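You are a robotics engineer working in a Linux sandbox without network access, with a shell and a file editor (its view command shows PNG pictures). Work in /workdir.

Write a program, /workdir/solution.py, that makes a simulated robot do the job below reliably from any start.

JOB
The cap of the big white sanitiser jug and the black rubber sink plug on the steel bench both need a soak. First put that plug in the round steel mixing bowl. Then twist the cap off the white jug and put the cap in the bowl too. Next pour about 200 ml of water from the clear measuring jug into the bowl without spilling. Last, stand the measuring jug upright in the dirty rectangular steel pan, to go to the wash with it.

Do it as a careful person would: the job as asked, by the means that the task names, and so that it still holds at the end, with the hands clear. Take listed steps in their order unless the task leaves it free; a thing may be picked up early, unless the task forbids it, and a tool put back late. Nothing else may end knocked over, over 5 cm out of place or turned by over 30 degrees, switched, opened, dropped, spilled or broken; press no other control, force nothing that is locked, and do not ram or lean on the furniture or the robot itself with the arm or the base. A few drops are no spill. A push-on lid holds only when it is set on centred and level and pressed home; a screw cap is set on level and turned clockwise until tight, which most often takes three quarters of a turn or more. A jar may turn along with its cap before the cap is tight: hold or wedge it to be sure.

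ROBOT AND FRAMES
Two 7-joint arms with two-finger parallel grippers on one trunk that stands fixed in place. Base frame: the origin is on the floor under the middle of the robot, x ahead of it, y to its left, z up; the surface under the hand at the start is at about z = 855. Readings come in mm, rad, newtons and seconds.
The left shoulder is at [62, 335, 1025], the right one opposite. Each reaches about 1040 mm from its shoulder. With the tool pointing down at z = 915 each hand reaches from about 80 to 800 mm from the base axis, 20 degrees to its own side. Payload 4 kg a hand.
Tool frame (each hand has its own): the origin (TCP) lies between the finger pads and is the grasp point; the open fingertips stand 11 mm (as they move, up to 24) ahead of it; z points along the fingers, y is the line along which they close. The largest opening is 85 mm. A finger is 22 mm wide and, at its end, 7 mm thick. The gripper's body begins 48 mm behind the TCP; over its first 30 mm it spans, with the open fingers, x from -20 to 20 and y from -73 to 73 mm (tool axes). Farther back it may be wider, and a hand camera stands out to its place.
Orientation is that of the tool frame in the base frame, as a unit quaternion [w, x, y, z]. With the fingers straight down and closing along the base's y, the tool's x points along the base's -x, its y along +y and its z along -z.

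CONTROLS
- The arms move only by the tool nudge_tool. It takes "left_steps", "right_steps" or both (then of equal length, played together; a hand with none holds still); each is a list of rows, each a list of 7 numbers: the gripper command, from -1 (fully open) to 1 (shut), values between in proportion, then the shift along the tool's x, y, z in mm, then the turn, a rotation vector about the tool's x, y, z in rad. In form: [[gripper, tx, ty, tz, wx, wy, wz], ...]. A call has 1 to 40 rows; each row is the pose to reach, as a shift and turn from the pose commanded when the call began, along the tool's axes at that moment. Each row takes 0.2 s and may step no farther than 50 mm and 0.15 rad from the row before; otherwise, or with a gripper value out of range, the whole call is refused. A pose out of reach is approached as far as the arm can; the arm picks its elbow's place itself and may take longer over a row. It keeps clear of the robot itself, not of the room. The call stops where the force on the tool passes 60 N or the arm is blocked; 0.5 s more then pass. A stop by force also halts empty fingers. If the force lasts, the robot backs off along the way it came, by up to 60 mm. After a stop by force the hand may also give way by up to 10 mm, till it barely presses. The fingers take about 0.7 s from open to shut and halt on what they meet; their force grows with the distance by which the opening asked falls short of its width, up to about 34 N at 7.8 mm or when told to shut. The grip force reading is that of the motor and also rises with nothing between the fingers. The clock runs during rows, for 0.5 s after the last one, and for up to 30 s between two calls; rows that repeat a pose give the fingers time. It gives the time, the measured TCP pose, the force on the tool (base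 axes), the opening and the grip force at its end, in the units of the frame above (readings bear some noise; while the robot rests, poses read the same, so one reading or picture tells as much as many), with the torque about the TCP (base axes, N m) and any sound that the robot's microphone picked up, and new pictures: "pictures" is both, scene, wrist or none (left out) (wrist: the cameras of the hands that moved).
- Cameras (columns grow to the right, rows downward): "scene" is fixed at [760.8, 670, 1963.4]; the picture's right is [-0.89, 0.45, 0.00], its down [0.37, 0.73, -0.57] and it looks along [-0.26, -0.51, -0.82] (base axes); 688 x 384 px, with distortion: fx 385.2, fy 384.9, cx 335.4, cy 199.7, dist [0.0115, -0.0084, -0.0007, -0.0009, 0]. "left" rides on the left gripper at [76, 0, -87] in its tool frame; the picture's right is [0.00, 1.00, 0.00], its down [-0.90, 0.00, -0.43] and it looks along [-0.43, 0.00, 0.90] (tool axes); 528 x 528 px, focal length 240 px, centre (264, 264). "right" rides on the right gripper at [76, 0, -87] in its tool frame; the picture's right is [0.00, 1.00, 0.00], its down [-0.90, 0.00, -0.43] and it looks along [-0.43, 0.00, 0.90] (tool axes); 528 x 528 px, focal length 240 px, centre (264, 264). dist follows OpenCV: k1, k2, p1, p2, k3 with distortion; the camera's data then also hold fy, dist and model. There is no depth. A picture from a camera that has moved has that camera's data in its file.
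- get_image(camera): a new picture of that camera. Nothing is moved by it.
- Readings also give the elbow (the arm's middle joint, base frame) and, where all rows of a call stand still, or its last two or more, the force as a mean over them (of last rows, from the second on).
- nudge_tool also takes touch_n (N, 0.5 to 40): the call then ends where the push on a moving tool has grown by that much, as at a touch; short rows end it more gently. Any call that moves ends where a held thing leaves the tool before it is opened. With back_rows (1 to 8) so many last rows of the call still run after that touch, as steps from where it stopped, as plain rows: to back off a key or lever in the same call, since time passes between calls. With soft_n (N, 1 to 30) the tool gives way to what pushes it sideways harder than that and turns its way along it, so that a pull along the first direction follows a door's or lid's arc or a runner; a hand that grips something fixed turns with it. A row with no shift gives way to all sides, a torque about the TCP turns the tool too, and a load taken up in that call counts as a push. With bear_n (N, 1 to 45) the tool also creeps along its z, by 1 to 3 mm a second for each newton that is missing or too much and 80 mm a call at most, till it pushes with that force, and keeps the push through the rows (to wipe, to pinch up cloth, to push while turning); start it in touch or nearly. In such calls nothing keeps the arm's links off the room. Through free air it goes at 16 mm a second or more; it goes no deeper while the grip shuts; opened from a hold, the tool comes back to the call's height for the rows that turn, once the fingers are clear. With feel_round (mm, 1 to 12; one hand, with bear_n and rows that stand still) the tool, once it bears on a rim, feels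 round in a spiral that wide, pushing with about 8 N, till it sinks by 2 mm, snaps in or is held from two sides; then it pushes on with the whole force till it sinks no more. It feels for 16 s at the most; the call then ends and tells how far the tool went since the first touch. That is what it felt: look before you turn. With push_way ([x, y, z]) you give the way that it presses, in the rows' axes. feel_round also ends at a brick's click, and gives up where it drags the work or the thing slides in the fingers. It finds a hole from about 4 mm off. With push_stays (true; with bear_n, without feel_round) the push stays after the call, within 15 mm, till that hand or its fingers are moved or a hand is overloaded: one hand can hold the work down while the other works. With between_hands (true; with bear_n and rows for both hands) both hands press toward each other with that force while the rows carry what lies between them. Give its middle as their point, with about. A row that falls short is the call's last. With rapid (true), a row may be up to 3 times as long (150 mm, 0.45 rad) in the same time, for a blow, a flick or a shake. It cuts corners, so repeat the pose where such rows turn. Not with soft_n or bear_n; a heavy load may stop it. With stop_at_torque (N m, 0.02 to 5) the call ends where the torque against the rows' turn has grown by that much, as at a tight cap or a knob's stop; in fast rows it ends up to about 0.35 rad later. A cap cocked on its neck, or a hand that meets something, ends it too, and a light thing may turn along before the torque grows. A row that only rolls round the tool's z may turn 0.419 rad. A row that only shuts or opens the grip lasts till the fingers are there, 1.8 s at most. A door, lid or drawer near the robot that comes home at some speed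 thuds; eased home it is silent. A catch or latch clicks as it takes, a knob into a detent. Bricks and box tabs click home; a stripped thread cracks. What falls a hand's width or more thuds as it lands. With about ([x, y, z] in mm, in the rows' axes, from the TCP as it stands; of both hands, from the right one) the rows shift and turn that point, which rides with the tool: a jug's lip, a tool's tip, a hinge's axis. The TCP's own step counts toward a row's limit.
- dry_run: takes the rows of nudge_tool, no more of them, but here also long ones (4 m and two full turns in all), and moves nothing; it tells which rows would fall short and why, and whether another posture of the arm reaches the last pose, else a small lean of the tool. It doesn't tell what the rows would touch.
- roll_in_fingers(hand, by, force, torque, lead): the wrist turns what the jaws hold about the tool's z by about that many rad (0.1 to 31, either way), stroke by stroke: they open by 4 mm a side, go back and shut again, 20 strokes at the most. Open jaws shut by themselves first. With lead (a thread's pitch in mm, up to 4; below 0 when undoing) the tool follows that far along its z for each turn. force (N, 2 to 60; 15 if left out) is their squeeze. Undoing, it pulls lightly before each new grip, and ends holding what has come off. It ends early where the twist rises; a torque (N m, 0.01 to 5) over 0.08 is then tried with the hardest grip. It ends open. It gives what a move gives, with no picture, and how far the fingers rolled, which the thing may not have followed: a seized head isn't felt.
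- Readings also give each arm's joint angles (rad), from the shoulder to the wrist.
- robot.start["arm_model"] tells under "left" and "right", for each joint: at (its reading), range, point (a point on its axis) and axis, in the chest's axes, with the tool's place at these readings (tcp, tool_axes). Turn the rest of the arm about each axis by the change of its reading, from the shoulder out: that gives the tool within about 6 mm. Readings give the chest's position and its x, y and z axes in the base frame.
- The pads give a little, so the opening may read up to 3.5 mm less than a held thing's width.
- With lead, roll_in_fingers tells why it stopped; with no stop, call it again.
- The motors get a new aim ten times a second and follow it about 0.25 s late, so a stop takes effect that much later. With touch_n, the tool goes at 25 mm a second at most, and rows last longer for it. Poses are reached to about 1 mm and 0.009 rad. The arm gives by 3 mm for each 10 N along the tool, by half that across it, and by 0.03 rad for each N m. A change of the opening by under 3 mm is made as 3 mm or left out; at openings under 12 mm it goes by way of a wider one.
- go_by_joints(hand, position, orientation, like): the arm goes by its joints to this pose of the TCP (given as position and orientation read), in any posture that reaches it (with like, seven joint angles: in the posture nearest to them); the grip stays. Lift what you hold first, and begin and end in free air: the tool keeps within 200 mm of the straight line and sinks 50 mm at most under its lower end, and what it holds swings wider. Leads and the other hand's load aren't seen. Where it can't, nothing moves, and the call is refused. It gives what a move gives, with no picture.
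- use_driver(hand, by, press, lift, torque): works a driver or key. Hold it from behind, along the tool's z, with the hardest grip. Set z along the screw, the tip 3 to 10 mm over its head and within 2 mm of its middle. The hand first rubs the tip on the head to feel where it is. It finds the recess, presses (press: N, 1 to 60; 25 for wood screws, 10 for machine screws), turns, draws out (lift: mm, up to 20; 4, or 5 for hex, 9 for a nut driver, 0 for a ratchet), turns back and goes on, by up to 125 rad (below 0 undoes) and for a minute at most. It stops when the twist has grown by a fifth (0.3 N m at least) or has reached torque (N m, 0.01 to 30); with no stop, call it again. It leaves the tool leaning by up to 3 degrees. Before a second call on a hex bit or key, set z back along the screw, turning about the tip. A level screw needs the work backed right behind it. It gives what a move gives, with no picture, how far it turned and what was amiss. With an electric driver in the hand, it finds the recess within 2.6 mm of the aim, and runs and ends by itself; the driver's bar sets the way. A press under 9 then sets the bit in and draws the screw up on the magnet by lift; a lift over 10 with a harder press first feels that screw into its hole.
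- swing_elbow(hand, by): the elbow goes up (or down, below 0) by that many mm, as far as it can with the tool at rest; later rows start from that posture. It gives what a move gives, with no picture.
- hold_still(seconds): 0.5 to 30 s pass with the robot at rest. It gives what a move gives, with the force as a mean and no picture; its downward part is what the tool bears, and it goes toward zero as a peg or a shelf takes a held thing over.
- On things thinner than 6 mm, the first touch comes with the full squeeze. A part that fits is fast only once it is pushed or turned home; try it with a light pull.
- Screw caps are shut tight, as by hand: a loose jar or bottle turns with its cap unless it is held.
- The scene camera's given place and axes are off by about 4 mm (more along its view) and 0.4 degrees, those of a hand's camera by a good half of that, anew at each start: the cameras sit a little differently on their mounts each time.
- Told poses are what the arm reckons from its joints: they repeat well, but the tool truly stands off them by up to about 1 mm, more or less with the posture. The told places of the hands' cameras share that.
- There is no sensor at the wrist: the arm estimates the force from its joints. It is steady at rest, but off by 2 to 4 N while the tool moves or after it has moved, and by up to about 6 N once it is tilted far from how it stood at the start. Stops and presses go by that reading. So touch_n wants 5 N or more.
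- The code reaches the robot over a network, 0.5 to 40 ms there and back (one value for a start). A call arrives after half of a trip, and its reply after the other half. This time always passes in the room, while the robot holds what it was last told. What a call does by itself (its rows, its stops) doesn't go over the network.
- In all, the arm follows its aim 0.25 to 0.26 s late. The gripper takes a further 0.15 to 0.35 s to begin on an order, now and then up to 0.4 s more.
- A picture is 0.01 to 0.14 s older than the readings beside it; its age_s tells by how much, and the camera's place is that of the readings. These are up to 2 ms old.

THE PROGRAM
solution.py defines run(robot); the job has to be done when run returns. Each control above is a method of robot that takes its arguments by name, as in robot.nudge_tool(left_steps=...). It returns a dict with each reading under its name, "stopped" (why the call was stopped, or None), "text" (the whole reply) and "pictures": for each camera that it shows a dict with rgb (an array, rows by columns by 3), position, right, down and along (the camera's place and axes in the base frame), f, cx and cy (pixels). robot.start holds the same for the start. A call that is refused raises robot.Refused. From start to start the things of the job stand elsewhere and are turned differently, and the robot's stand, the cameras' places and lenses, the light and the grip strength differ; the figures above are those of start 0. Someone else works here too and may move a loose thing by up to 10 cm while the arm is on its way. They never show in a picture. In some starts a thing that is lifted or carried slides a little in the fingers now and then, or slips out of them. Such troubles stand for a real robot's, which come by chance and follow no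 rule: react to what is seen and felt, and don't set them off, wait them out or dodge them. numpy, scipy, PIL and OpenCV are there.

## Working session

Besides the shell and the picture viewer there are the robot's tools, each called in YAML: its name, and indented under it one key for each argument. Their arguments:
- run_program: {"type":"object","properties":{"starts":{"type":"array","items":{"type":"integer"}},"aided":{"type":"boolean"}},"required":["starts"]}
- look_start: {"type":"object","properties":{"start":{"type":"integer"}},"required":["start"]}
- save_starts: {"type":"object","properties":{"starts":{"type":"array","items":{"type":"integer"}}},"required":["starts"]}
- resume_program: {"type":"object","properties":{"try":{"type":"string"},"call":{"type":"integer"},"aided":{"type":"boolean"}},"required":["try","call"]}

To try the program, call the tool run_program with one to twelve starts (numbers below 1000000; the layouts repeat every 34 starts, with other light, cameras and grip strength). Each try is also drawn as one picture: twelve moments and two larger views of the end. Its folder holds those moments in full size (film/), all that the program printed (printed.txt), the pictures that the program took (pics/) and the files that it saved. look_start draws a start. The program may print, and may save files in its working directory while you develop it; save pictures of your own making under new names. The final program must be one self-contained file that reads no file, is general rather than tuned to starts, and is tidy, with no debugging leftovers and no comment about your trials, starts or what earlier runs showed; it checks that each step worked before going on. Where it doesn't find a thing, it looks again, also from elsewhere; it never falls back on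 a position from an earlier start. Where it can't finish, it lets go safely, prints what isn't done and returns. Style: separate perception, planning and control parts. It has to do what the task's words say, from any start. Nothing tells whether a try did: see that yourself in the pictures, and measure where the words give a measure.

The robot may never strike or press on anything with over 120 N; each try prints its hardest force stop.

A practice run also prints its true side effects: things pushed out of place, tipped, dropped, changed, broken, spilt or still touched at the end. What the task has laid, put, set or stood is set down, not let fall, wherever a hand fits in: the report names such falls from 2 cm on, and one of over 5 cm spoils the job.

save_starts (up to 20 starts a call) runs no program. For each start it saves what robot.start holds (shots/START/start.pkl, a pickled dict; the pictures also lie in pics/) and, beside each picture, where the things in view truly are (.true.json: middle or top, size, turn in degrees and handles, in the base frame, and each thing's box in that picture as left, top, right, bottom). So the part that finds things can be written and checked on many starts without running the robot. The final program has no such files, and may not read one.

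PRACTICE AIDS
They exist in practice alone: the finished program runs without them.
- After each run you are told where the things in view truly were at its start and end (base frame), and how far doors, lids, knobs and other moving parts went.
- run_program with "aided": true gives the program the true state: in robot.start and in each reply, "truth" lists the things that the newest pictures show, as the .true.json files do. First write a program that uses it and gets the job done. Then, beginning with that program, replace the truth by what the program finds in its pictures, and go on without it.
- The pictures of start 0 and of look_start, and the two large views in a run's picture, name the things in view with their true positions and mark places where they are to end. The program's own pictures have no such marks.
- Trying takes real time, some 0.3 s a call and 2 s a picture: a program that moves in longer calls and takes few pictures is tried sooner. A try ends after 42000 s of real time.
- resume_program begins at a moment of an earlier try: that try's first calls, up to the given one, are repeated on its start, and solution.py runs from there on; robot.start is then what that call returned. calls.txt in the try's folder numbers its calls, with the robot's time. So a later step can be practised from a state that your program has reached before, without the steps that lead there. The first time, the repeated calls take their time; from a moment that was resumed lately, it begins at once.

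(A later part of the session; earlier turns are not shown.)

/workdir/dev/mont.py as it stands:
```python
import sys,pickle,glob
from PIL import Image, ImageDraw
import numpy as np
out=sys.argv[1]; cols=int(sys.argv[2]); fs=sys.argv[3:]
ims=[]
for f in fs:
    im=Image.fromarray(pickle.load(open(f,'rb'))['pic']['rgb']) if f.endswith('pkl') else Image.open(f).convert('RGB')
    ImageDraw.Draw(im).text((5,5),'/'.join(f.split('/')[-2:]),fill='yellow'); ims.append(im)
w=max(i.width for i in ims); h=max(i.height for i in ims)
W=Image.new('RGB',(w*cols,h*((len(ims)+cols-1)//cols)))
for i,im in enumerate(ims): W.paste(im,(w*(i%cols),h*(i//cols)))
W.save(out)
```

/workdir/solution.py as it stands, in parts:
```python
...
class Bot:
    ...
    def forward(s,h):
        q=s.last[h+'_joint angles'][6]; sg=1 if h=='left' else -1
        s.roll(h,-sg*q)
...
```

```bash
cd /workdir
mkdir -p src; cat > src/a_head.py <<'E'
"""Put the sink plug and the sanitiser jug's cap in the mixing bowl, pour 200 ml of water
on them and stand the measuring jug in the dirty pan.

The left hand does the plug and the cap, the right hand the measuring jug.
Units are mm, rad, N and ml, in the robot's base frame, unless a name says otherwise.
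"""
from dataclasses import dataclass

import cv2
import numpy as np
from scipy import ndimage, optimize
from scipy.spatial.transform import Rotation

# ======================================================================================
# The robot and the things of the job
# ======================================================================================

UP = np.array([0.0, 0.0, 1.0])
SHOULDER = {"left": np.array([62.0, 335.0, 1025.0]), "right": np.array([62.0, -335.0, 1025.0])}
UPPER_ARM, FOREARM, WRIST_TO_TCP = 420.8, 314.3, 309.5
FULL_OPENING = 85.0
CAMERA_IN_TOOL = np.array([76.0, 0.0, -87.0])
CAMERA_PITCH = np.arctan2(0.43, 0.90)

BENCH = 855.0
PLUG_RADIUS, PLUG_HEIGHT, KNOB_WIDTH = 53.0, 33.0, 24.0
BOWL_RADIUS, BOWL_HEIGHT = 129.0, 125.0
SANITISER_RADIUS, SANITISER_HEIGHT, SANITISER_WEIGHT = 75.0, 296.0, 13.0
CAP_RADIUS, CAP_HEIGHT = 22.0, 16.0
JUG_HEIGHT, JUG_RIM_RADIUS, JUG_FOOT_RADIUS, JUG_LIP, JUG_HANDLE = 145.0, 60.0, 47.0, 73.0, 100.0
PAN_SIZE, PAN_HEIGHT, PAN_FLOOR = (325.0, 265.0), 100.0, 4.0

POUR_ML = 200.0


class Failure(Exception):
    """A step cannot be finished."""


@dataclass
class Thing:
    """Where a thing stands: the foot of its axis, and the heading of its handle or long side."""
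    foot: np.ndarray
    yaw: float = 0.0
    score: float = 0.0

    def at(self, height):
        return self.foot + height * UP


def heading(angle):
    return np.array([np.cos(angle), np.sin(angle), 0.0])


def azimuth(vector):
    return np.arctan2(vector[1], vector[0])


def flat_distance(a, b):
    return np.hypot(a[0] - b[0], a[1] - b[1])


def wrap(angle):
    return (angle + np.pi) % (2 * np.pi) - np.pi


def unit(vector):
    return vector / np.linalg.norm(vector, axis=-1, keepdims=True)


def turned(rotation_vector):
    return Rotation.from_rotvec(rotation_vector).as_matrix()


def turn_of(matrix):
    return Rotation.from_matrix(matrix).as_rotvec()


E
cat > src/c_plan.py <<'E'
# ======================================================================================
# Planning: poses, paths and the pour
# ======================================================================================

REACH = 715.0
WRIST_BEND = 1.95
CROWDED_X = 660.0
HAND_BALLS = np.array([
    [0, 35, -5, 16], [0, -35, -5, 16], [0, 48, -60, 26], [0, -48, -60, 26], [0, 0, -100, 46],
    [0, 0, -150, 48], [0, 0, -200, 48], [0, 0, -255, 48], [0, 0, -310, 56],
    [74, 0, -100, 32], [62, 0, -140, 36]], float)


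@dataclass
class Pose:
    """A pose of the TCP; the columns of `axes` are the tool's x, y and z."""
    point: np.ndarray
    axes: np.ndarray

    def shifted(self, by):
        return Pose(self.point + by, self.axes)

    def at_height(self, z):
        return self.shifted((z - self.point[2]) * UP)

    def wrist(self):
        return self.point - WRIST_TO_TCP * self.axes[:, 2]


def pointing_down(camera_side):
    """Tool axes with the fingers straight down and the camera on the side of that heading."""
    x = heading(camera_side)
    return np.column_stack([x, np.cross(-UP, x), -UP])


def outward(side, point):
    """The heading from a shoulder to a point."""
    return azimuth(point - SHOULDER[side])


def leaning(toward, angle):
    """The rotation that swings fingers which point down out toward a heading."""
    return turned(angle * np.cross(heading(toward), UP))


def looking_down(eye, camera_side, slant=0.0):
    """The pose that has the hand's camera at `eye`, looking down or `slant` further forward."""
    axes = leaning(camera_side, CAMERA_PITCH + slant) @ pointing_down(camera_side)
    return Pose(eye - axes @ CAMERA_IN_TOOL, axes)


def elbow_for(side, pose):
    """The elbow's place when it is kept on top, or None where the wrist is out of reach."""
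    span = pose.wrist() - SHOULDER[side]
    length = np.linalg.norm(span)
    if length > REACH:
        return None
    along = (UPPER_ARM ** 2 - FOREARM ** 2 + length ** 2) / (2 * length)
    across = unit(UP - span * span[2] / length ** 2)
    return SHOULDER[side] + span * along / length + across * np.sqrt(max(UPPER_ARM ** 2 - along ** 2, 0))


def reachable(side, pose):
    elbow = elbow_for(side, pose)
    return elbow is not None and unit(pose.wrist() - elbow) @ pose.axes[:, 2] > np.cos(WRIST_BEND)


def within_reach(side, pose):
    """The pose, leaned outward by as little as brings it within the arm's reach."""
    for angle in np.arange(0.0, 1.0, 0.01):
        leaned = Pose(pose.point, leaning(outward(side, pose.point), angle) @ pose.axes)
        if reachable(side, leaned):
            return leaned
    return pose


def lean_and_twist(side, pose):
    """Split a pose's axes into a lean from straight down and the camera's side, counted from outward."""
    axis = np.cross(-UP, pose.axes[:, 2])
    lean = axis / max(np.linalg.norm(axis), 1e-9) * np.arccos(np.clip(-pose.axes[2, 2], -1, 1))
    return lean, wrap(azimuth(turned(-lean) @ pose.axes[:, 0]) - outward(side, pose.point))


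def straight_path(side, start, goal, twist_hint, step, turn):
    """Poses from start to goal, rolling the way round that keeps the last joint in its range."""
    (lean0, twist0), (lean1, twist1) = lean_and_twist(side, start), lean_and_twist(side, goal)
    twist0 = twist_hint + wrap(twist0 - twist_hint)
    side0 = twist0 + outward(side, start.point)
    side1 = twist1 + outward(side, goal.point)
    angle = np.hypot(np.linalg.norm(lean1 - lean0), side1 - side0)
    count = int(max(np.linalg.norm(goal.point - start.point) / step, angle / turn)) + 1
    path = []
    for share in np.arange(1, count + 1) / count:
        axes = turned(lean0 + share * (lean1 - lean0)) @ pointing_down(side0 + share * (side1 - side0))
        path.append(within_reach(side, Pose(start.point + share * (goal.point - start.point), axes)))
    return path


def clearance(side, pose, posts):
    """The least gap between the hand or forearm and upright cylinders (foot, radius, height)."""
    pose = within_reach(side, pose)
    centres, radii = pose.point + HAND_BALLS[:, :3] @ pose.axes.T, HAND_BALLS[:, 3]
    elbow = elbow_for(side, pose)
    if elbow is not None:
        centres = np.vstack([centres, np.linspace(pose.wrist(), elbow, 6)])
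        radii = np.append(radii, np.full(6, 48.0))
    gap = np.inf
    for foot, radius, height in posts:
        beside = np.linalg.norm(centres[:, :2] - foot[:2], axis=1) - radius
        above = centres[:, 2] - foot[2] - height
        distance = np.where((beside > 0) & (above > 0), np.hypot(beside, above), np.maximum(beside, above))
        gap = min(gap, (distance - radii).min())
    return gap


def posts_of(things, leave_out=()):
    """The known things as upright cylinders."""
    shapes = {"sanitiser": [(SANITISER_RADIUS + 2, 262.0), (CAP_RADIUS + 2, SANITISER_HEIGHT)],
              "bowl": [(BOWL_RADIUS, BOWL_HEIGHT)], "jug": [(JUG_HANDLE, JUG_HEIGHT)]}
    return [(things[name].foot, *shape) for name in shapes if name in things and name not in leave_out
            for shape in shapes[name]]


def best_pinch(side, point, posts):
    """The downward pinch at a point that keeps the hand farthest from the things around it."""
    def merit(pose):
        reach_back = max((pose.point + HAND_BALLS[:, :3] @ pose.axes.T)[:, 0] + HAND_BALLS[:, 3])
        gap = min(clearance(side, pose.shifted(rise * UP), posts) for rise in (0, 60, 120, 200))
        twist = abs(lean_and_twist(side, pose)[1])
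        return min(gap, 50.0) - 0.5 * max(reach_back - CROWDED_X, 0) - 4 * twist

    twists = np.radians(np.arange(-135, 136, 15))
    return max((Pose(point, pointing_down(outward(side, point) + twist)) for twist in twists), key=merit)


# The measuring jug is pinched from above, one finger inside its wall and one outside its handle.
JUG_GRIP = np.array([78.0, 0.0, 127.0])
JUG_GRIP_WIDTH = 49.0


def jug_pinch(jug):
    """The pinch on the measuring jug, with the camera on the side that twists the wrist least."""
    point = jug.at(JUG_GRIP[2]) + JUG_GRIP[0] * heading(jug.yaw)
    poses = [Pose(point, pointing_down(jug.yaw + quarter)) for quarter in (np.pi / 2, -np.pi / 2)]
    return min(poses, key=lambda pose: abs(lean_and_twist("right", pose)[1]))


@dataclass
class HeldJug:
    """The measuring jug's place in the tool frame; its own x points to its handle, z up its axis."""
    foot: np.ndarray
    axes: np.ndarray

    @classmethod
    def taken(cls, jug, pose):
        return cls(pose.axes.T @ (jug.foot - pose.point), pose.axes.T @ turned(jug.yaw * UP))

    def pose_for(self, own_point, place, axes):
        """The tool pose that turns the jug to `axes` and has one of its points at `place`."""
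        tool = axes @ self.axes.T
        return Pose(place - axes @ own_point - tool @ self.foot, tool)

    def upright(self, foot, yaw):
        return self.pose_for(np.zeros(3), foot, turned(yaw * UP))

    def pouring(self, lip_over, yaw, tilt):
        """The jug tipped with its lip above a point of the bench and its body clear of the bowl's rim."""
        sag = max(JUG_HEIGHT * np.cos(tilt) - (JUG_LIP - JUG_FOOT_RADIUS) * np.sin(tilt), 10.0)
        axes = turned(yaw * UP) @ turned([0.0, -tilt, 0.0])
        return self.pose_for(np.array([-JUG_LIP, 0.0, JUG_HEIGHT]), lip_over + (BOWL_HEIGHT + 22 + sag) * UP, axes)


E
cat > src/d_control.py <<'E'
# ======================================================================================
# Control: moving, gripping and weighing
# ======================================================================================

MAX_ROWS, MAX_STEP, MAX_TURN = 40, 48.0, 0.145


class Hand:
    """One arm with its gripper."""

    def __init__(self, rig, side):
        self.rig, self.side = rig, side
        self.grip = -1.0
        self.roll_sign = 1.0 if side == "left" else -1.0

    def read(self, name):
        return np.array(self.rig.readings[f"{self.side}_{name}"], float)

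    @property
    def pose(self):
        return Pose(self.read("position"), Rotation.from_quat(np.roll(self.read("orientation"), -1)).as_matrix())

    @property
    def roll(self):
        """The last joint's angle, counted about the tool's z."""
        return self.roll_sign * self.read("joint angles")[6]

    def holds(self, width, tolerance):
        return abs(self.read("opening") - width) < tolerance

    def nudge(self, rows, **options):
        steps = [[self.grip, *map(float, row)] for row in rows]
        return self.rig.call("nudge_tool", pictures="none", **{f"{self.side}_steps": steps}, **options)

    def follow(self, path, **options):
        """Go through the poses; False where the robot stopped or fell short."""
        path = list(path)
        while path:
            start, rows = self.pose, [np.zeros(6)]
            while path and len(rows) <= MAX_ROWS:
                row = np.append(start.axes.T @ (path[0].point - start.point), turn_of(start.axes.T @ path[0].axes))
                if np.linalg.norm(row[3:]) > 2.5:
                    break
                change = row - rows[-1]
                excess = max(np.linalg.norm(change[:3]) / MAX_STEP, np.linalg.norm(change[3:]) / MAX_TURN)
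                if excess > 1:
                    rows.append(rows[-1] + change / np.ceil(excess))
                else:
                    rows.append(row)
                    path.pop(0)
            if len(rows) == 1 or self.nudge(rows[1:], **options)["stopped"]:
                return False
            now = self.pose
            if (np.linalg.norm(start.axes.T @ (now.point - start.point) - rows[-1][:3]) > 8
                    or np.linalg.norm(turn_of(now.axes.T @ start.axes @ turned(rows[-1][3:]))) > 0.07):
                return False
        return True

    def move(self, goal, step=40.0, turn=0.13, **options):
        return self.follow(straight_path(self.side, self.pose, goal, -self.roll, step, turn), **options)

    def rise(self, z, step=30.0):
        return self.pose.point[2] > z - 3 or self.move(self.pose.at_height(z), step)

    def travel(self, goal, height, step=40.0, turn=0.13):
        """Go to the goal by way of a safe height."""
        if flat_distance(goal.point, self.pose.point) > 25:
            if not self.rise(height, step):
                return False
            if goal.point[2] < height - 3 and not self.move(goal.at_height(height), step, turn):
                return False
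        return self.move(goal, step, turn)

    def lower_to_touch(self, goal, force):
        """Go slowly to the goal; True where the hand met something first."""
        self.move(goal, step=4.0, touch_n=force)
        return bool(self.rig.readings["stopped"])

    def set_opening(self, width):
        self.grip = float(np.clip(1 - 2 * width / FULL_OPENING, -1, 1))
        self.nudge([np.zeros(6)])

    def twist(self, angle, rate=0.4, **options):
        """Roll about the tool's z by `rate` a row."""
        count = int(abs(angle) / rate) + 1
        return self.nudge([[0, 0, 0, 0, 0, angle * (i + 1) / count] for i in range(count)], **options)

    def go_by_joints(self, pose, like):
        x, y, z, w = Rotation.from_matrix(pose.axes).as_quat()
        self.rig.call("go_by_joints", hand=self.side, position=pose.point.tolist(),
                      orientation=[float(w), float(x), float(y), float(z)], like=list(like))

    def load(self):
        """The weight that hangs on the tool."""
        self.rig.call("hold_still", seconds=0.5)
        return -self.read("mean force")[2]

    def look(self):
        return self.rig.look(self.side)


class Rig:
    """The robot with its latest readings."""

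    def __init__(self, robot):
        self.robot, self.readings = robot, dict(robot.start)
        self.left, self.right = Hand(self, "left"), Hand(self, "right")

    def call(self, control, **arguments):
        reply = getattr(self.robot, control)(**arguments)
        self.readings.update(reply)
        return reply

    def look(self, camera):
        return View(self.robot.get_image(camera=camera)["pictures"][camera], camera, self.readings)


E
cat > src/stage1.py <<'E'
import pickle
class View:
    def __init__(s,p,camera,readings): s.p=p
def run(robot):
    rig=Rig(robot); L,R=rig.left,rig.right; T={}; N=[0]; log=[]
    def note(rep):
        for t in rep.get('truth') or []: T[t['name']]=t
    note(robot.start)
    oc=rig.call
    def call(c,**a):
        r=oc(c,**a); note(r)
        if r.get('stopped') and 'touch_n' not in a: print('STOP',r['stopped'])
        log.append({k:v for k,v in r.items() if k not in('pictures','text')}); return r
    rig.call=call
    def snap(cam,tag):
        r=robot.get_image(camera=cam); note(r)
        pickle.dump({'pic':r['pictures'][cam],'truth':dict(T),'cam':cam,'state':{k:v for k,v in rig.readings.items() if k not in('pictures','truth','text')}},open(f'v_{N[0]:03d}_{cam}_{tag}.pkl','wb')); N[0]+=1
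    def th(n):
        if n=='pan': t=T['gastro pan']; return Thing(np.array([*t['top'][:2],BENCH]),np.radians(t['yaw']))
        t=T[{'plug':'sink plug','bowl':'steel mixing bowl','sanitiser':'white sanitiser jug','cap':'lid','jug':'measuring jug'}[n]]
        f=np.array([*t['centre'][:2],BENCH]); y=np.radians(t['yaw'])
        if n=='jug': f=f-13.5*heading(y)
        if n=='sanitiser': y+=np.pi/2; f=f-2*heading(y)
        return Thing(f,y)
    def ok(v,tag,h):
        if not v: print('SHORT',tag,h.pose.point,h.read('joint angles'))
    def things(): return {n:th(n) for n in('bowl','sanitiser','jug')}
    like=[0,-.3,0,1.3,0,1.6,0]
    def park(h,k=0):
        s=1 if h is L else -1
        return looking_down(np.array([[340,s*440,1420.],[400,s*190,1400.]][k]),outward(h.side,np.array([[340,s*335,0.],[400,s*250,0]][k])))
    for h in(L,R): h.go_by_joints(park(h),like); snap(h.side,'s0')
    snap('scene','s0')
    for h in(L,R): ok(h.move(park(h,1)),'s1',h); snap(h.side,'s1'); ok(h.move(park(h)),'s0',h)
    HI=1225.
    def into_bowl(tag,off,z):
        B=th('bowl').foot; a=outward('left',B); p=Pose(B-off*heading(a)+z*UP,pointing_down(a))
        ok(L.travel(p.at_height(1060),HI,step=30),tag+' over',L); snap('left',tag+'_over'); snap('right',tag+'_over')
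        B=th('bowl').foot; p=Pose(B-off*heading(a)+z*UP,pointing_down(a))
        ok(L.move(p.shifted(30*UP),step=20),tag+' down',L); t=L.lower_to_touch(p.shifted(-15*UP),6)
        print(tag,'touch',t,round(L.pose.point[2]-BENCH,1),'open',L.read('opening'))
        L.set_opening(L.read('opening')+14); ok(L.rise(1100),'up',L); L.set_opening(85); snap('left',tag+'_in')
    # plug
    p=best_pinch('left',th('plug').at(38),posts_of(things())); print('plug clr',round(clearance('left',p,posts_of(things()))),round(np.degrees(lean_and_twist('left',p)[1])))
    ok(L.travel(p.at_height(HI),HI),'plug hi',L); snap('left','plug_hi')
    p=best_pinch('left',th('plug').at(38),posts_of(things()))
    ok(L.travel(p.shifted(70*UP),HI),'plug hover',L); L.set_opening(55); snap('left','plug_hover')
    p=Pose(th('plug').at(38),p.axes); ok(L.move(p.shifted(25*UP)),'plug',L); t=L.lower_to_touch(p,8); L.set_opening(0); print('plug open',L.read('opening'),t,L.read('finger_force'))
    ok(L.rise(960),'lift',L); snap('left','plug_held')
    into_bowl('plug',0,42)
    print(T['sink plug'])
    # cap
    C=th('cap').at(296); a=outward('left',C)
    ok(L.travel(looking_down(C+190*UP-70*heading(a),a),HI),'capview',L); snap('left','cap_v0')
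    C=th('cap').at(296); ok(L.move(Pose(C+55*UP,pointing_down(a))),'cap hover',L); snap('left','cap_v1')
    ok(L.move(Pose(C+35*UP,pointing_down(a))),'cap hover',L); L.twist(1.45-L.roll); snap('left','cap_v2'); L.twist(2.85-L.roll); snap('left','cap_v3')
    C=th('cap').at(296); y0=th('sanitiser').yaw
    ax=pointing_down(azimuth(L.pose.axes[:,0]))
    L.follow([Pose(C+(35-5*k)*UP,ax) for k in range(8)]); L.set_opening(0); gf=float(L.read('finger_force')); F=min(.95*gf,34)
    L.nudge([np.zeros(6)]*6+[[0,0,0,0,0,-.025*k] for k in range(1,19)],bear_n=F,push_stays=True); z1=L.pose.point[2]; y1=th('sanitiser').yaw
    L.twist(-2.85-L.roll,rate=.15,bear_n=18); z2=L.pose.point[2]; w0=L.load()
    L.follow([L.pose.shifted(3*k*UP) for k in range(1,8)]); w=L.load()
    print('cap gf',gf,'dz',round(z1-1151,1),round(z2-1151,1),'jug turned',round(np.degrees(wrap(y1-y0))),round(np.degrees(wrap(th('sanitiser').yaw-y0))),'load',w0,w,'open',L.read('opening'),T['white sanitiser jug']['foot_top_z'],T['lid']['foot_top_z'],'roll',L.roll)
    snap('left','cap_held')
    if T['white sanitiser jug']['foot_top_z'][0]>858: return
    into_bowl('cap',42,40)
    print(T['lid'])
    ok(L.travel(looking_down(C+190*UP-70*heading(a),a),HI),'capview',L); snap('left','neck')
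    ok(L.travel(park(L),HI),'park',L)
    # jug
    for k,(u,v,z) in enumerate([(-40,0,400),(-130,0,330),(-40,120,330),(-40,-120,330),(30,0,300)]):
        J=th('jug').foot; a=outward('right',J)
        ok(R.move(looking_down(J+u*heading(a)+v*heading(a+np.pi/2)+z*UP,a)),'jview',R); snap('right',f'jug_v{k}')
    p=jug_pinch(th('jug')); ok(R.move(p.shifted(70*UP)),'jhover',R); R.set_opening(70); snap('right','jug_hover')
    J=th('jug'); p=jug_pinch(J); ok(R.move(p.shifted(50*UP)),'j',R); t=R.lower_to_touch(p,8); snap('right','jug_at'); R.set_opening(0); print('jug open',R.read('opening'),t)
    held=HeldJug.taken(J,R.pose)
    ok(R.rise(1130,step=15),'jlift',R); snap('right','jug_held')
    B=th('bowl').foot; yaw=outward('right',B)
    def pp(t): return held.pouring(B-max(0,48-t)*3*heading(yaw),yaw,np.radians(t))
    first=pp(25); ok(R.move(held.upright(J.at(148),yaw),step=20,turn=.08),'jroll',R)
    ok(R.move(first,step=20,turn=.06),'jfirst',R)
    ok(R.follow([pp(t) for t in np.arange(27,45.1,2)]),'jpre',R); snap('right','jug_pre'); print('tilt',T['measuring jug']['tilt'])
    def weigh(tag,n=30):
        log.append(tag)
        for i in range(n): R.nudge([[0,0,2,0,0,0],[0]*6,[0]*6,[0]*6])
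        log.append('end')
    weigh('full')
    ok(R.follow([pp(t) for t in np.arange(46,70.1,.7)]),'pour',R); rig.call('hold_still',seconds=3); snap('right','jug_pour'); print('tilt',T['measuring jug']['tilt'])
    ok(R.follow([pp(t) for t in np.arange(69,38,-2)]+[pp(t) for t in(41,43,45)]),'back',R); weigh('rest')
    ok(R.follow([pp(t) for t in np.arange(43,24,-3)]),'back',R)
    P=th('pan'); a=outward('right',P.foot)
    mid=held.upright(np.array([*first.point[:2],1003.])-150*heading(yaw),yaw); ok(R.move(mid,step=25,turn=.08),'mid',R); snap('right','jug_after')
    p=held.upright(P.at(4),a+np.pi); ok(R.move(p.shifted(135*UP),step=25,turn=.1),'pan over',R); snap('right','pan_over')
    P=th('pan'); p=held.upright(P.at(4),a+np.pi); ok(R.move(p.shifted(25*UP),step=15),'pan down',R); t=R.lower_to_touch(p.shifted(-12*UP),6)
    print('pan touch',t,round(R.pose.point[2]-p.point[2],1),T['measuring jug']['tilt'])
    R.set_opening(68); ok(R.rise(1080,step=15),'up',R); snap('right','pan_in'); ok(R.move(park(R)),'park',R); snap('right','end')
    pickle.dump(log,open('log.pkl','wb'))
E
cat src/a_head.py src/c_plan.py src/d_control.py src/stage1.py > solution.py; python3 -c "import solution"
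```

```text
(no output)
```

run_program:
  starts: [0,4]
  aided: true

```text
start 0: the program ran to its end; ended at 256 s after 165 calls; force stops 0; side effects: none; picture: runs/011_start0/film.png
truly, at the start (base frame, mm): sink plug middle [519.0, 473.0, 871.0], turned -116.0 degrees; steel mixing bowl middle [494.0, -20.0, 917.0], turned -44.0 degrees; white sanitiser jug middle [439.0, 284.0, 1001.0], turned -161.0 degrees; lid middle [438.0, 286.0, 1143.0], turned -161.0 degrees; measuring jug middle [408.0, -387.0, 927.0], turned 120.0 degrees; gastro pan top [698.0, -525.0, 859.0], turned -82.0 degrees
truly, at the end (base frame, mm): sink plug middle [503.0, -19.0, 878.0], turned -169.0 degrees; steel mixing bowl middle [498.0, -20.0, 917.0], turned -45.0 degrees; white sanitiser jug middle [439.0, 284.0, 1001.0], turned -161.0 degrees; lid middle [467.0, 3.0, 875.0], turned -20.0 degrees; measuring jug middle [681.0, -521.0, 931.0], turned 165.0 degrees; gastro pan top [698.0, -525.0, 859.0], turned -82.0 degrees
truly, parts that move: utensil drawer slides from 0 (shut) to 400 (open) mm: 0 at the start, 0 to 0 on the way, 0 at the end; towel drawer slides from 0 (shut) to 400 (open) mm: 0 at the start, 0 to 0 on the way, 0 at the end; cutlery drawer slides from 0 (shut) to 400 (open) mm: 0 at the start, 0 to 0 on the way, 0 at the end; dish soap pump slides from 0 (shut) to 20 (open) mm: -0 at the start, -0 to -0 on the way, -0 at the end; sanitiser pump slides from 0 (shut) to 20 (open) mm: -0 at the start, -0 to -0 on the way, -0 at the end; dial turns from 0 (shut) to 355 (open) degrees: 0 at the start, 0 to 0 on the way, 0 at the end
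plug clr 67 0
plug open 16.8 False 32.9
plug touch True 45.4 open 16.8
{'name': 'sink plug', 'centre': [493.0, -18.0, 875.0], 'size': [106.0, 106.0, 33.0], 'yaw': -174.0, 'tilt': 0, 'foot_top_z': [859.0, 892.0], 'handles': [[493.0, -18.0, 886.0]]}
cap gf 33.3 dz -0.9 1.6 jug turned -1 0 load -16.71 2.52 open 44.0 [855.0, 1148.0] [1149.0, 1165.0] roll -2.608
cap touch True 32.2 open 43.5
{'name': 'lid', 'centre': [465.0, 7.0, 874.0], 'size': [44.0, 44.0, 16.0], 'yaw': -38.0, 'tilt': 0, 'foot_top_z': [866.0, 882.0]}
jug open 48.9 False
tilt 44
tilt 69
pan touch True 5.6 2

start 4: the program ran to its end; ended at 273 s after 166 calls; force stops 0; side effects: spilled 34 ml or g; something was spilt; picture: runs/011_start4/film.png
truly, at the start (base frame, mm): sink plug middle [497.0, 699.0, 871.0], turned -95.0 degrees; steel mixing bowl middle [476.0, 44.0, 917.0], turned 138.0 degrees; white sanitiser jug middle [595.0, 528.0, 1001.0], turned -2.0 degrees; lid middle [595.0, 526.0, 1143.0], turned -2.0 degrees; measuring jug middle [452.0, -265.0, 927.0], turned -96.0 degrees; gastro pan top [710.0, -339.0, 859.0], turned -90.0 degrees; steam pan middle [710.0, -339.0, 905.0], turned -90.0 degrees
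truly, at the end (base frame, mm): sink plug middle [465.0, 56.0, 880.0], turned 138.0 degrees; steel mixing bowl middle [467.0, 46.0, 917.0], turned 137.0 degrees; white sanitiser jug middle [594.0, 523.0, 1001.0], turned 5.0 degrees; lid middle [594.0, 521.0, 1143.0], turned 5.0 degrees; measuring jug middle [695.0, -339.0, 931.0], turned 179.0 degrees; gastro pan top [710.0, -339.0, 859.0], turned -90.0 degrees
truly, parts that move: utensil drawer slides from 0 (shut) to 400 (open) mm: 0 at the start, 0 to 0 on the way, 0 at the end; towel drawer slides from 0 (shut) to 400 (open) mm: 0 at the start, 0 to 0 on the way, 0 at the end; cutlery drawer slides from 0 (shut) to 400 (open) mm: 0 at the start, 0 to 0 on the way, -0 at the end; dish soap pump slides from 0 (shut) to 20 (open) mm: -0 at the start, -0 to -0 on the way, -0 at the end; sanitiser pump slides from 0 (shut) to 20 (open) mm: -0 at the start, -0 to -0 on the way, -0 at the end; dial turns from 0 (shut) to 355 (open) degrees: 0 at the start, 0 to 0 on the way, 0 at the end
plug clr 54 15
plug open 17.9 False 35.7
plug touch True 42.6 open 17.7
{'name': 'sink plug', 'centre': [477.0, 44.0, 875.0], 'size': [106.0, 106.0, 33.0], 'yaw': 176.0, 'tilt': 0, 'foot_top_z': [859.0, 892.0], 'handles': [[477.0, 44.0, 886.0]]}
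cap gf 28.8 dz 23.9 26.0 jug turned 0 7 load -18.86 0.14 open 0.0 [855.0, 1148.0] [1135.0, 1151.0] roll -2.662
cap touch True 34.1 open 0.0
{'name': 'lid', 'centre': [594.0, 521.0, 1143.0], 'size': [44.0, 44.0, 16.0], 'yaw': 5.0, 'tilt': 0, 'foot_top_z': [1135.0, 1151.0]}
jug open 48.9 False
tilt 44
tilt 69
pan touch True -0.0 1
```

```bash
cd /workdir
ls runs/011_start4/*.pkl | xargs -n1 basename | tr '\n' ' '; cd runs/011_start4; python3 ../../dev/mont.py ../../view/a.png 4 v_*left_plug_in* v_*left_cap_in* v_*cap_v3* v_*jug_v0* v_*jug_hover* v_*jug_held* v_*jug_pre* v_*jug_pour* v_*jug_after* v_*pan_over* v_*pan_in* v_*end*
```

```text
log.pkl v_000_left_s0.pkl v_001_right_s0.pkl v_002_scene_s0.pkl v_003_left_s1.pkl v_004_right_s1.pkl v_005_left_plug_hi.pkl v_006_left_plug_hover.pkl v_007_left_plug_held.pkl v_008_left_plug_over.pkl v_009_right_plug_over.pkl v_010_left_plug_in.pkl v_011_left_cap_v0.pkl v_012_left_cap_v1.pkl v_013_left_cap_v2.pkl v_014_left_cap_v3.pkl v_015_left_cap_held.pkl v_016_left_cap_over.pkl v_017_right_cap_over.pkl v_018_left_cap_in.pkl v_019_left_neck.pkl v_020_right_jug_v0.pkl v_021_right_jug_v1.pkl v_022_right_jug_v2.pkl v_023_right_jug_v3.pkl v_024_right_jug_v4.pkl v_025_right_jug_hover.pkl v_026_right_jug_at.pkl v_027_right_jug_held.pkl v_028_right_jug_pre.pkl v_029_right_jug_pour.pkl v_030_right_jug_after.pkl v_031_right_pan_over.pkl v_032_right_pan_in.pkl v_033_right_end.pkl 
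```

View /workdir/view/a.png

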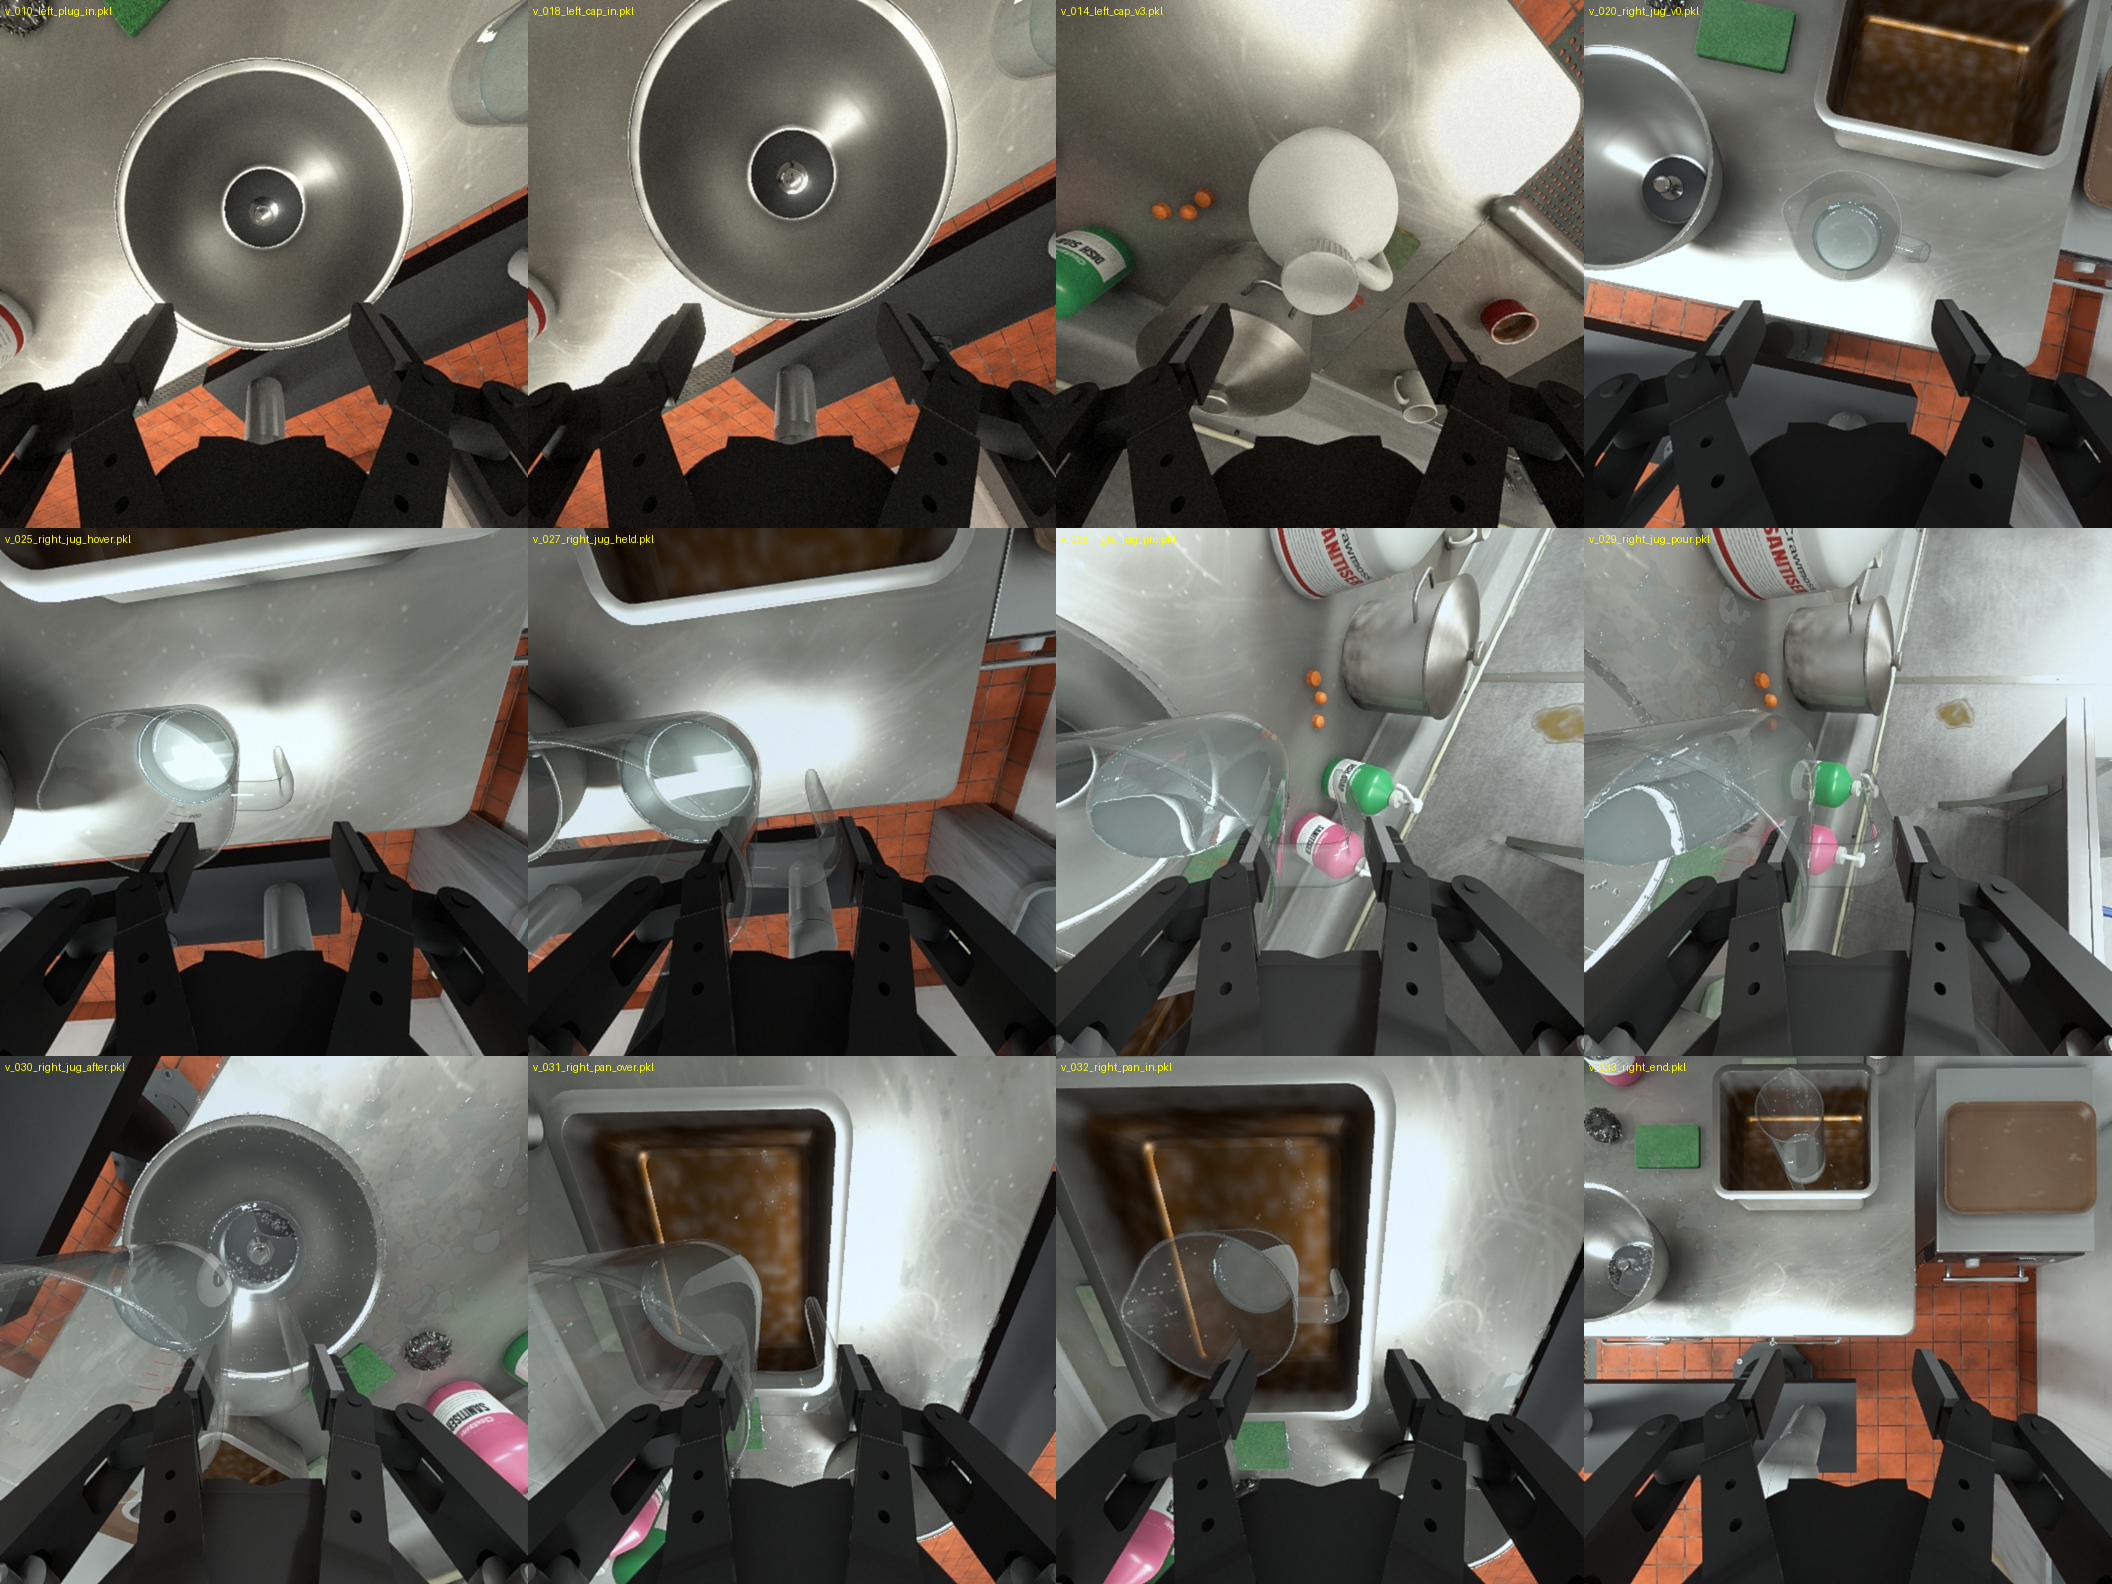

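```bash
cd /workdir; ls -l --time-style=full-iso runs/011_start0 runs/011_start4 | awk '{print $7,$9}' | cut -c1-8,19- | paste -sd' ' | fold -w 200; ls -l --time-style=full-iso runs/009_start0 | awk '{print $7,$9}' | cut -c1-8,19-| paste -sd' '; sed -n '1,3p;70,90p' runs/011_start4/calls.txt | cut -c1-150; ls runs/011_start4/film
```

```text
    00:00:00 calls.txt 23:12:10 film 00:00:00 film.png 23:11:51 log.pkl 23:11:51 pics 23:11:41 printed.txt 22:48:45 solution.py 22:48:52 v_000_left_s0.pkl 22:48:58 v_001_right_s0.pkl 22:48:59 v_002_sc
ene_s0.pkl 22:49:01 v_003_left_s1.pkl 22:49:05 v_004_right_s1.pkl 22:49:09 v_005_left_plug_hi.pkl 22:49:12 v_006_left_plug_hover.pkl 22:49:19 v_007_left_plug_held.pkl 22:49:31 v_008_left_plug_over.pkl
 22:49:32 v_009_right_plug_over.pkl 22:49:45 v_010_left_plug_in.pkl 22:49:50 v_011_left_cap_v0.pkl 22:49:52 v_012_left_cap_v1.pkl 22:49:55 v_013_left_cap_v2.pkl 22:49:58 v_014_left_cap_v3.pkl 22:50:29
 v_015_left_cap_held.pkl 22:50:41 v_016_left_cap_over.pkl 22:50:41 v_017_right_cap_over.pkl 22:50:57 v_018_left_cap_in.pkl 22:51:00 v_019_left_neck.pkl 22:51:03 v_020_right_jug_v0.pkl 22:51:05 v_021_r
ight_jug_v1.pkl 22:51:07 v_022_right_jug_v2.pkl 22:51:09 v_023_right_jug_v3.pkl 22:51:11 v_024_right_jug_v4.pkl 22:51:15 v_025_right_jug_hover.pkl 22:51:20 v_026_right_jug_at.pkl 22:51:27 v_027_right_
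jug_held.pkl 22:51:48 v_028_right_jug_pre.pkl 23:00:41 v_029_right_jug_pour.pkl 23:11:18 v_030_right_jug_after.pkl 23:11:31 v_031_right_pan_over.pkl 23:11:48 v_032_right_pan_in.pkl 23:11:51 v_033_righ
t_end.pkl       00:00:00 calls.txt 23:41:05 film 00:00:00 film.png 23:38:49 log.pkl 23:38:49 pics 23:35:17 printed.txt 22:48:46 solution.py 22:48:55 v_000_left_s0.pkl 22:49:01 v_001_right_s0.pkl 22:49
:02 v_002_scene_s0.pkl 22:49:04 v_003_left_s1.pkl 22:49:08 v_004_right_s1.pkl 22:49:13 v_005_left_plug_hi.pkl 22:49:16 v_006_left_plug_hover.pkl 22:49:24 v_007_left_plug_held.pkl 22:49:38 v_008_left_p
lug_over.pkl 22:49:38 v_009_right_plug_over.pkl 22:49:49 v_010_left_plug_in.pkl 22:49:53 v_011_left_cap_v0.pkl 22:49:56 v_012_left_cap_v1.pkl 22:49:59 v_013_left_cap_v2.pkl 22:50:01 v_014_left_cap_v3.
pkl 22:50:30 v_015_left_cap_held.pkl 22:50:40 v_016_left_cap_over.pkl 22:50:41 v_017_right_cap_over.pkl 22:50:54 v_018_left_cap_in.pkl 22:50:58 v_019_left_neck.pkl 22:51:03 v_020_right_jug_v0.pkl 22:5
1:05 v_021_right_jug_v1.pkl 22:51:06 v_022_right_jug_v2.pkl 22:51:09 v_023_right_jug_v3.pkl 22:51:11 v_024_right_jug_v4.pkl 22:51:15 v_025_right_jug_hover.pkl 22:51:19 v_026_right_jug_at.pkl 22:51:26 
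v_027_right_jug_held.pkl 22:51:59 v_028_right_jug_pre.pkl 23:04:54 v_029_right_jug_pour.pkl 23:29:05 v_030_right_jug_after.pkl 23:33:20 v_031_right_pan_over.pkl 23:37:15 v_032_right_pan_in.pkl 23:38:4
9 v_033_right_end.pkl
  00:00:00 calls.txt 22:25:45 film 00:00:00 film.png 22:25:07 pics 22:25:07 printed.txt 22:02:46 solution.py 22:02:59 v_000_right_above.pkl 22:03:02 v_001_right_at.pkl 22:07:58 v_002_right_t60.pkl 22:19:15 v_003_right_t74.pkl 22:22:35 v_004_right_t78.pkl 22:22:38 v_005_scene_t78.pkl 22:24:14 v_006_right_t82.pkl 22:24:36 v_007_right_t86.pkl 22:24:38 v_008_scene_t86.pkl 22:25:07 v_009_right_back.pkl
1 9.1 s go_by_joints
2 9.1 s get_image
3 16.2 s go_by_joints
70 120.2 s get_image
71 121.7 s nudge_tool
72 121.7 s get_image
73 123.6 s nudge_tool
74 123.6 s get_image
75 125.7 s nudge_tool
76 125.8 s get_image
77 128.1 s nudge_tool
78 129.2 s nudge_tool
79 129.2 s get_image
80 130.0 s nudge_tool
81 133.1 s nudge_tool
82 133.2 s get_image
83 135.0 s nudge_tool
84 137.6 s nudge_tool
85 137.6 s get_image
86 144.5 s nudge_tool
87 148.2 s nudge_tool
88 150.7 s nudge_tool
89 150.8 s get_image
90 152.1 s nudge_tool
00_0s.png
01_16s.png
02_33s.png
03_51s.png
04_69s.png
05_90s.png
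06_117s.png
07_144s.png
08_169s.png
09_203s.png
10_239s.png
11_273s.png
```

```bash
cd /workdir
python3 - <<'E'
import pickle,numpy as np,cv2
from PIL import Image
a=[np.array(Image.open(f'runs/011_start4/film/{n}.png').convert('RGB')) for n in('09_203s','11_273s')]
print(a[0].shape)
ims=[cv2.resize(x,None,fx=900/x.shape[1],fy=900/x.shape[1]) for x in a]
b=[cv2.resize(pickle.load(open(f,'rb'))['pic']['rgb'],(900,900),interpolation=cv2.INTER_CUBIC)[:700] for f in('runs/011_start4/v_030_right_jug_after.pkl','runs/011_start0/v_030_right_jug_after.pkl')]
Image.fromarray(np.vstack([np.hstack(ims),np.hstack(b)])).save('view/a.png')
E
```

```text
(400, 640, 3)
```

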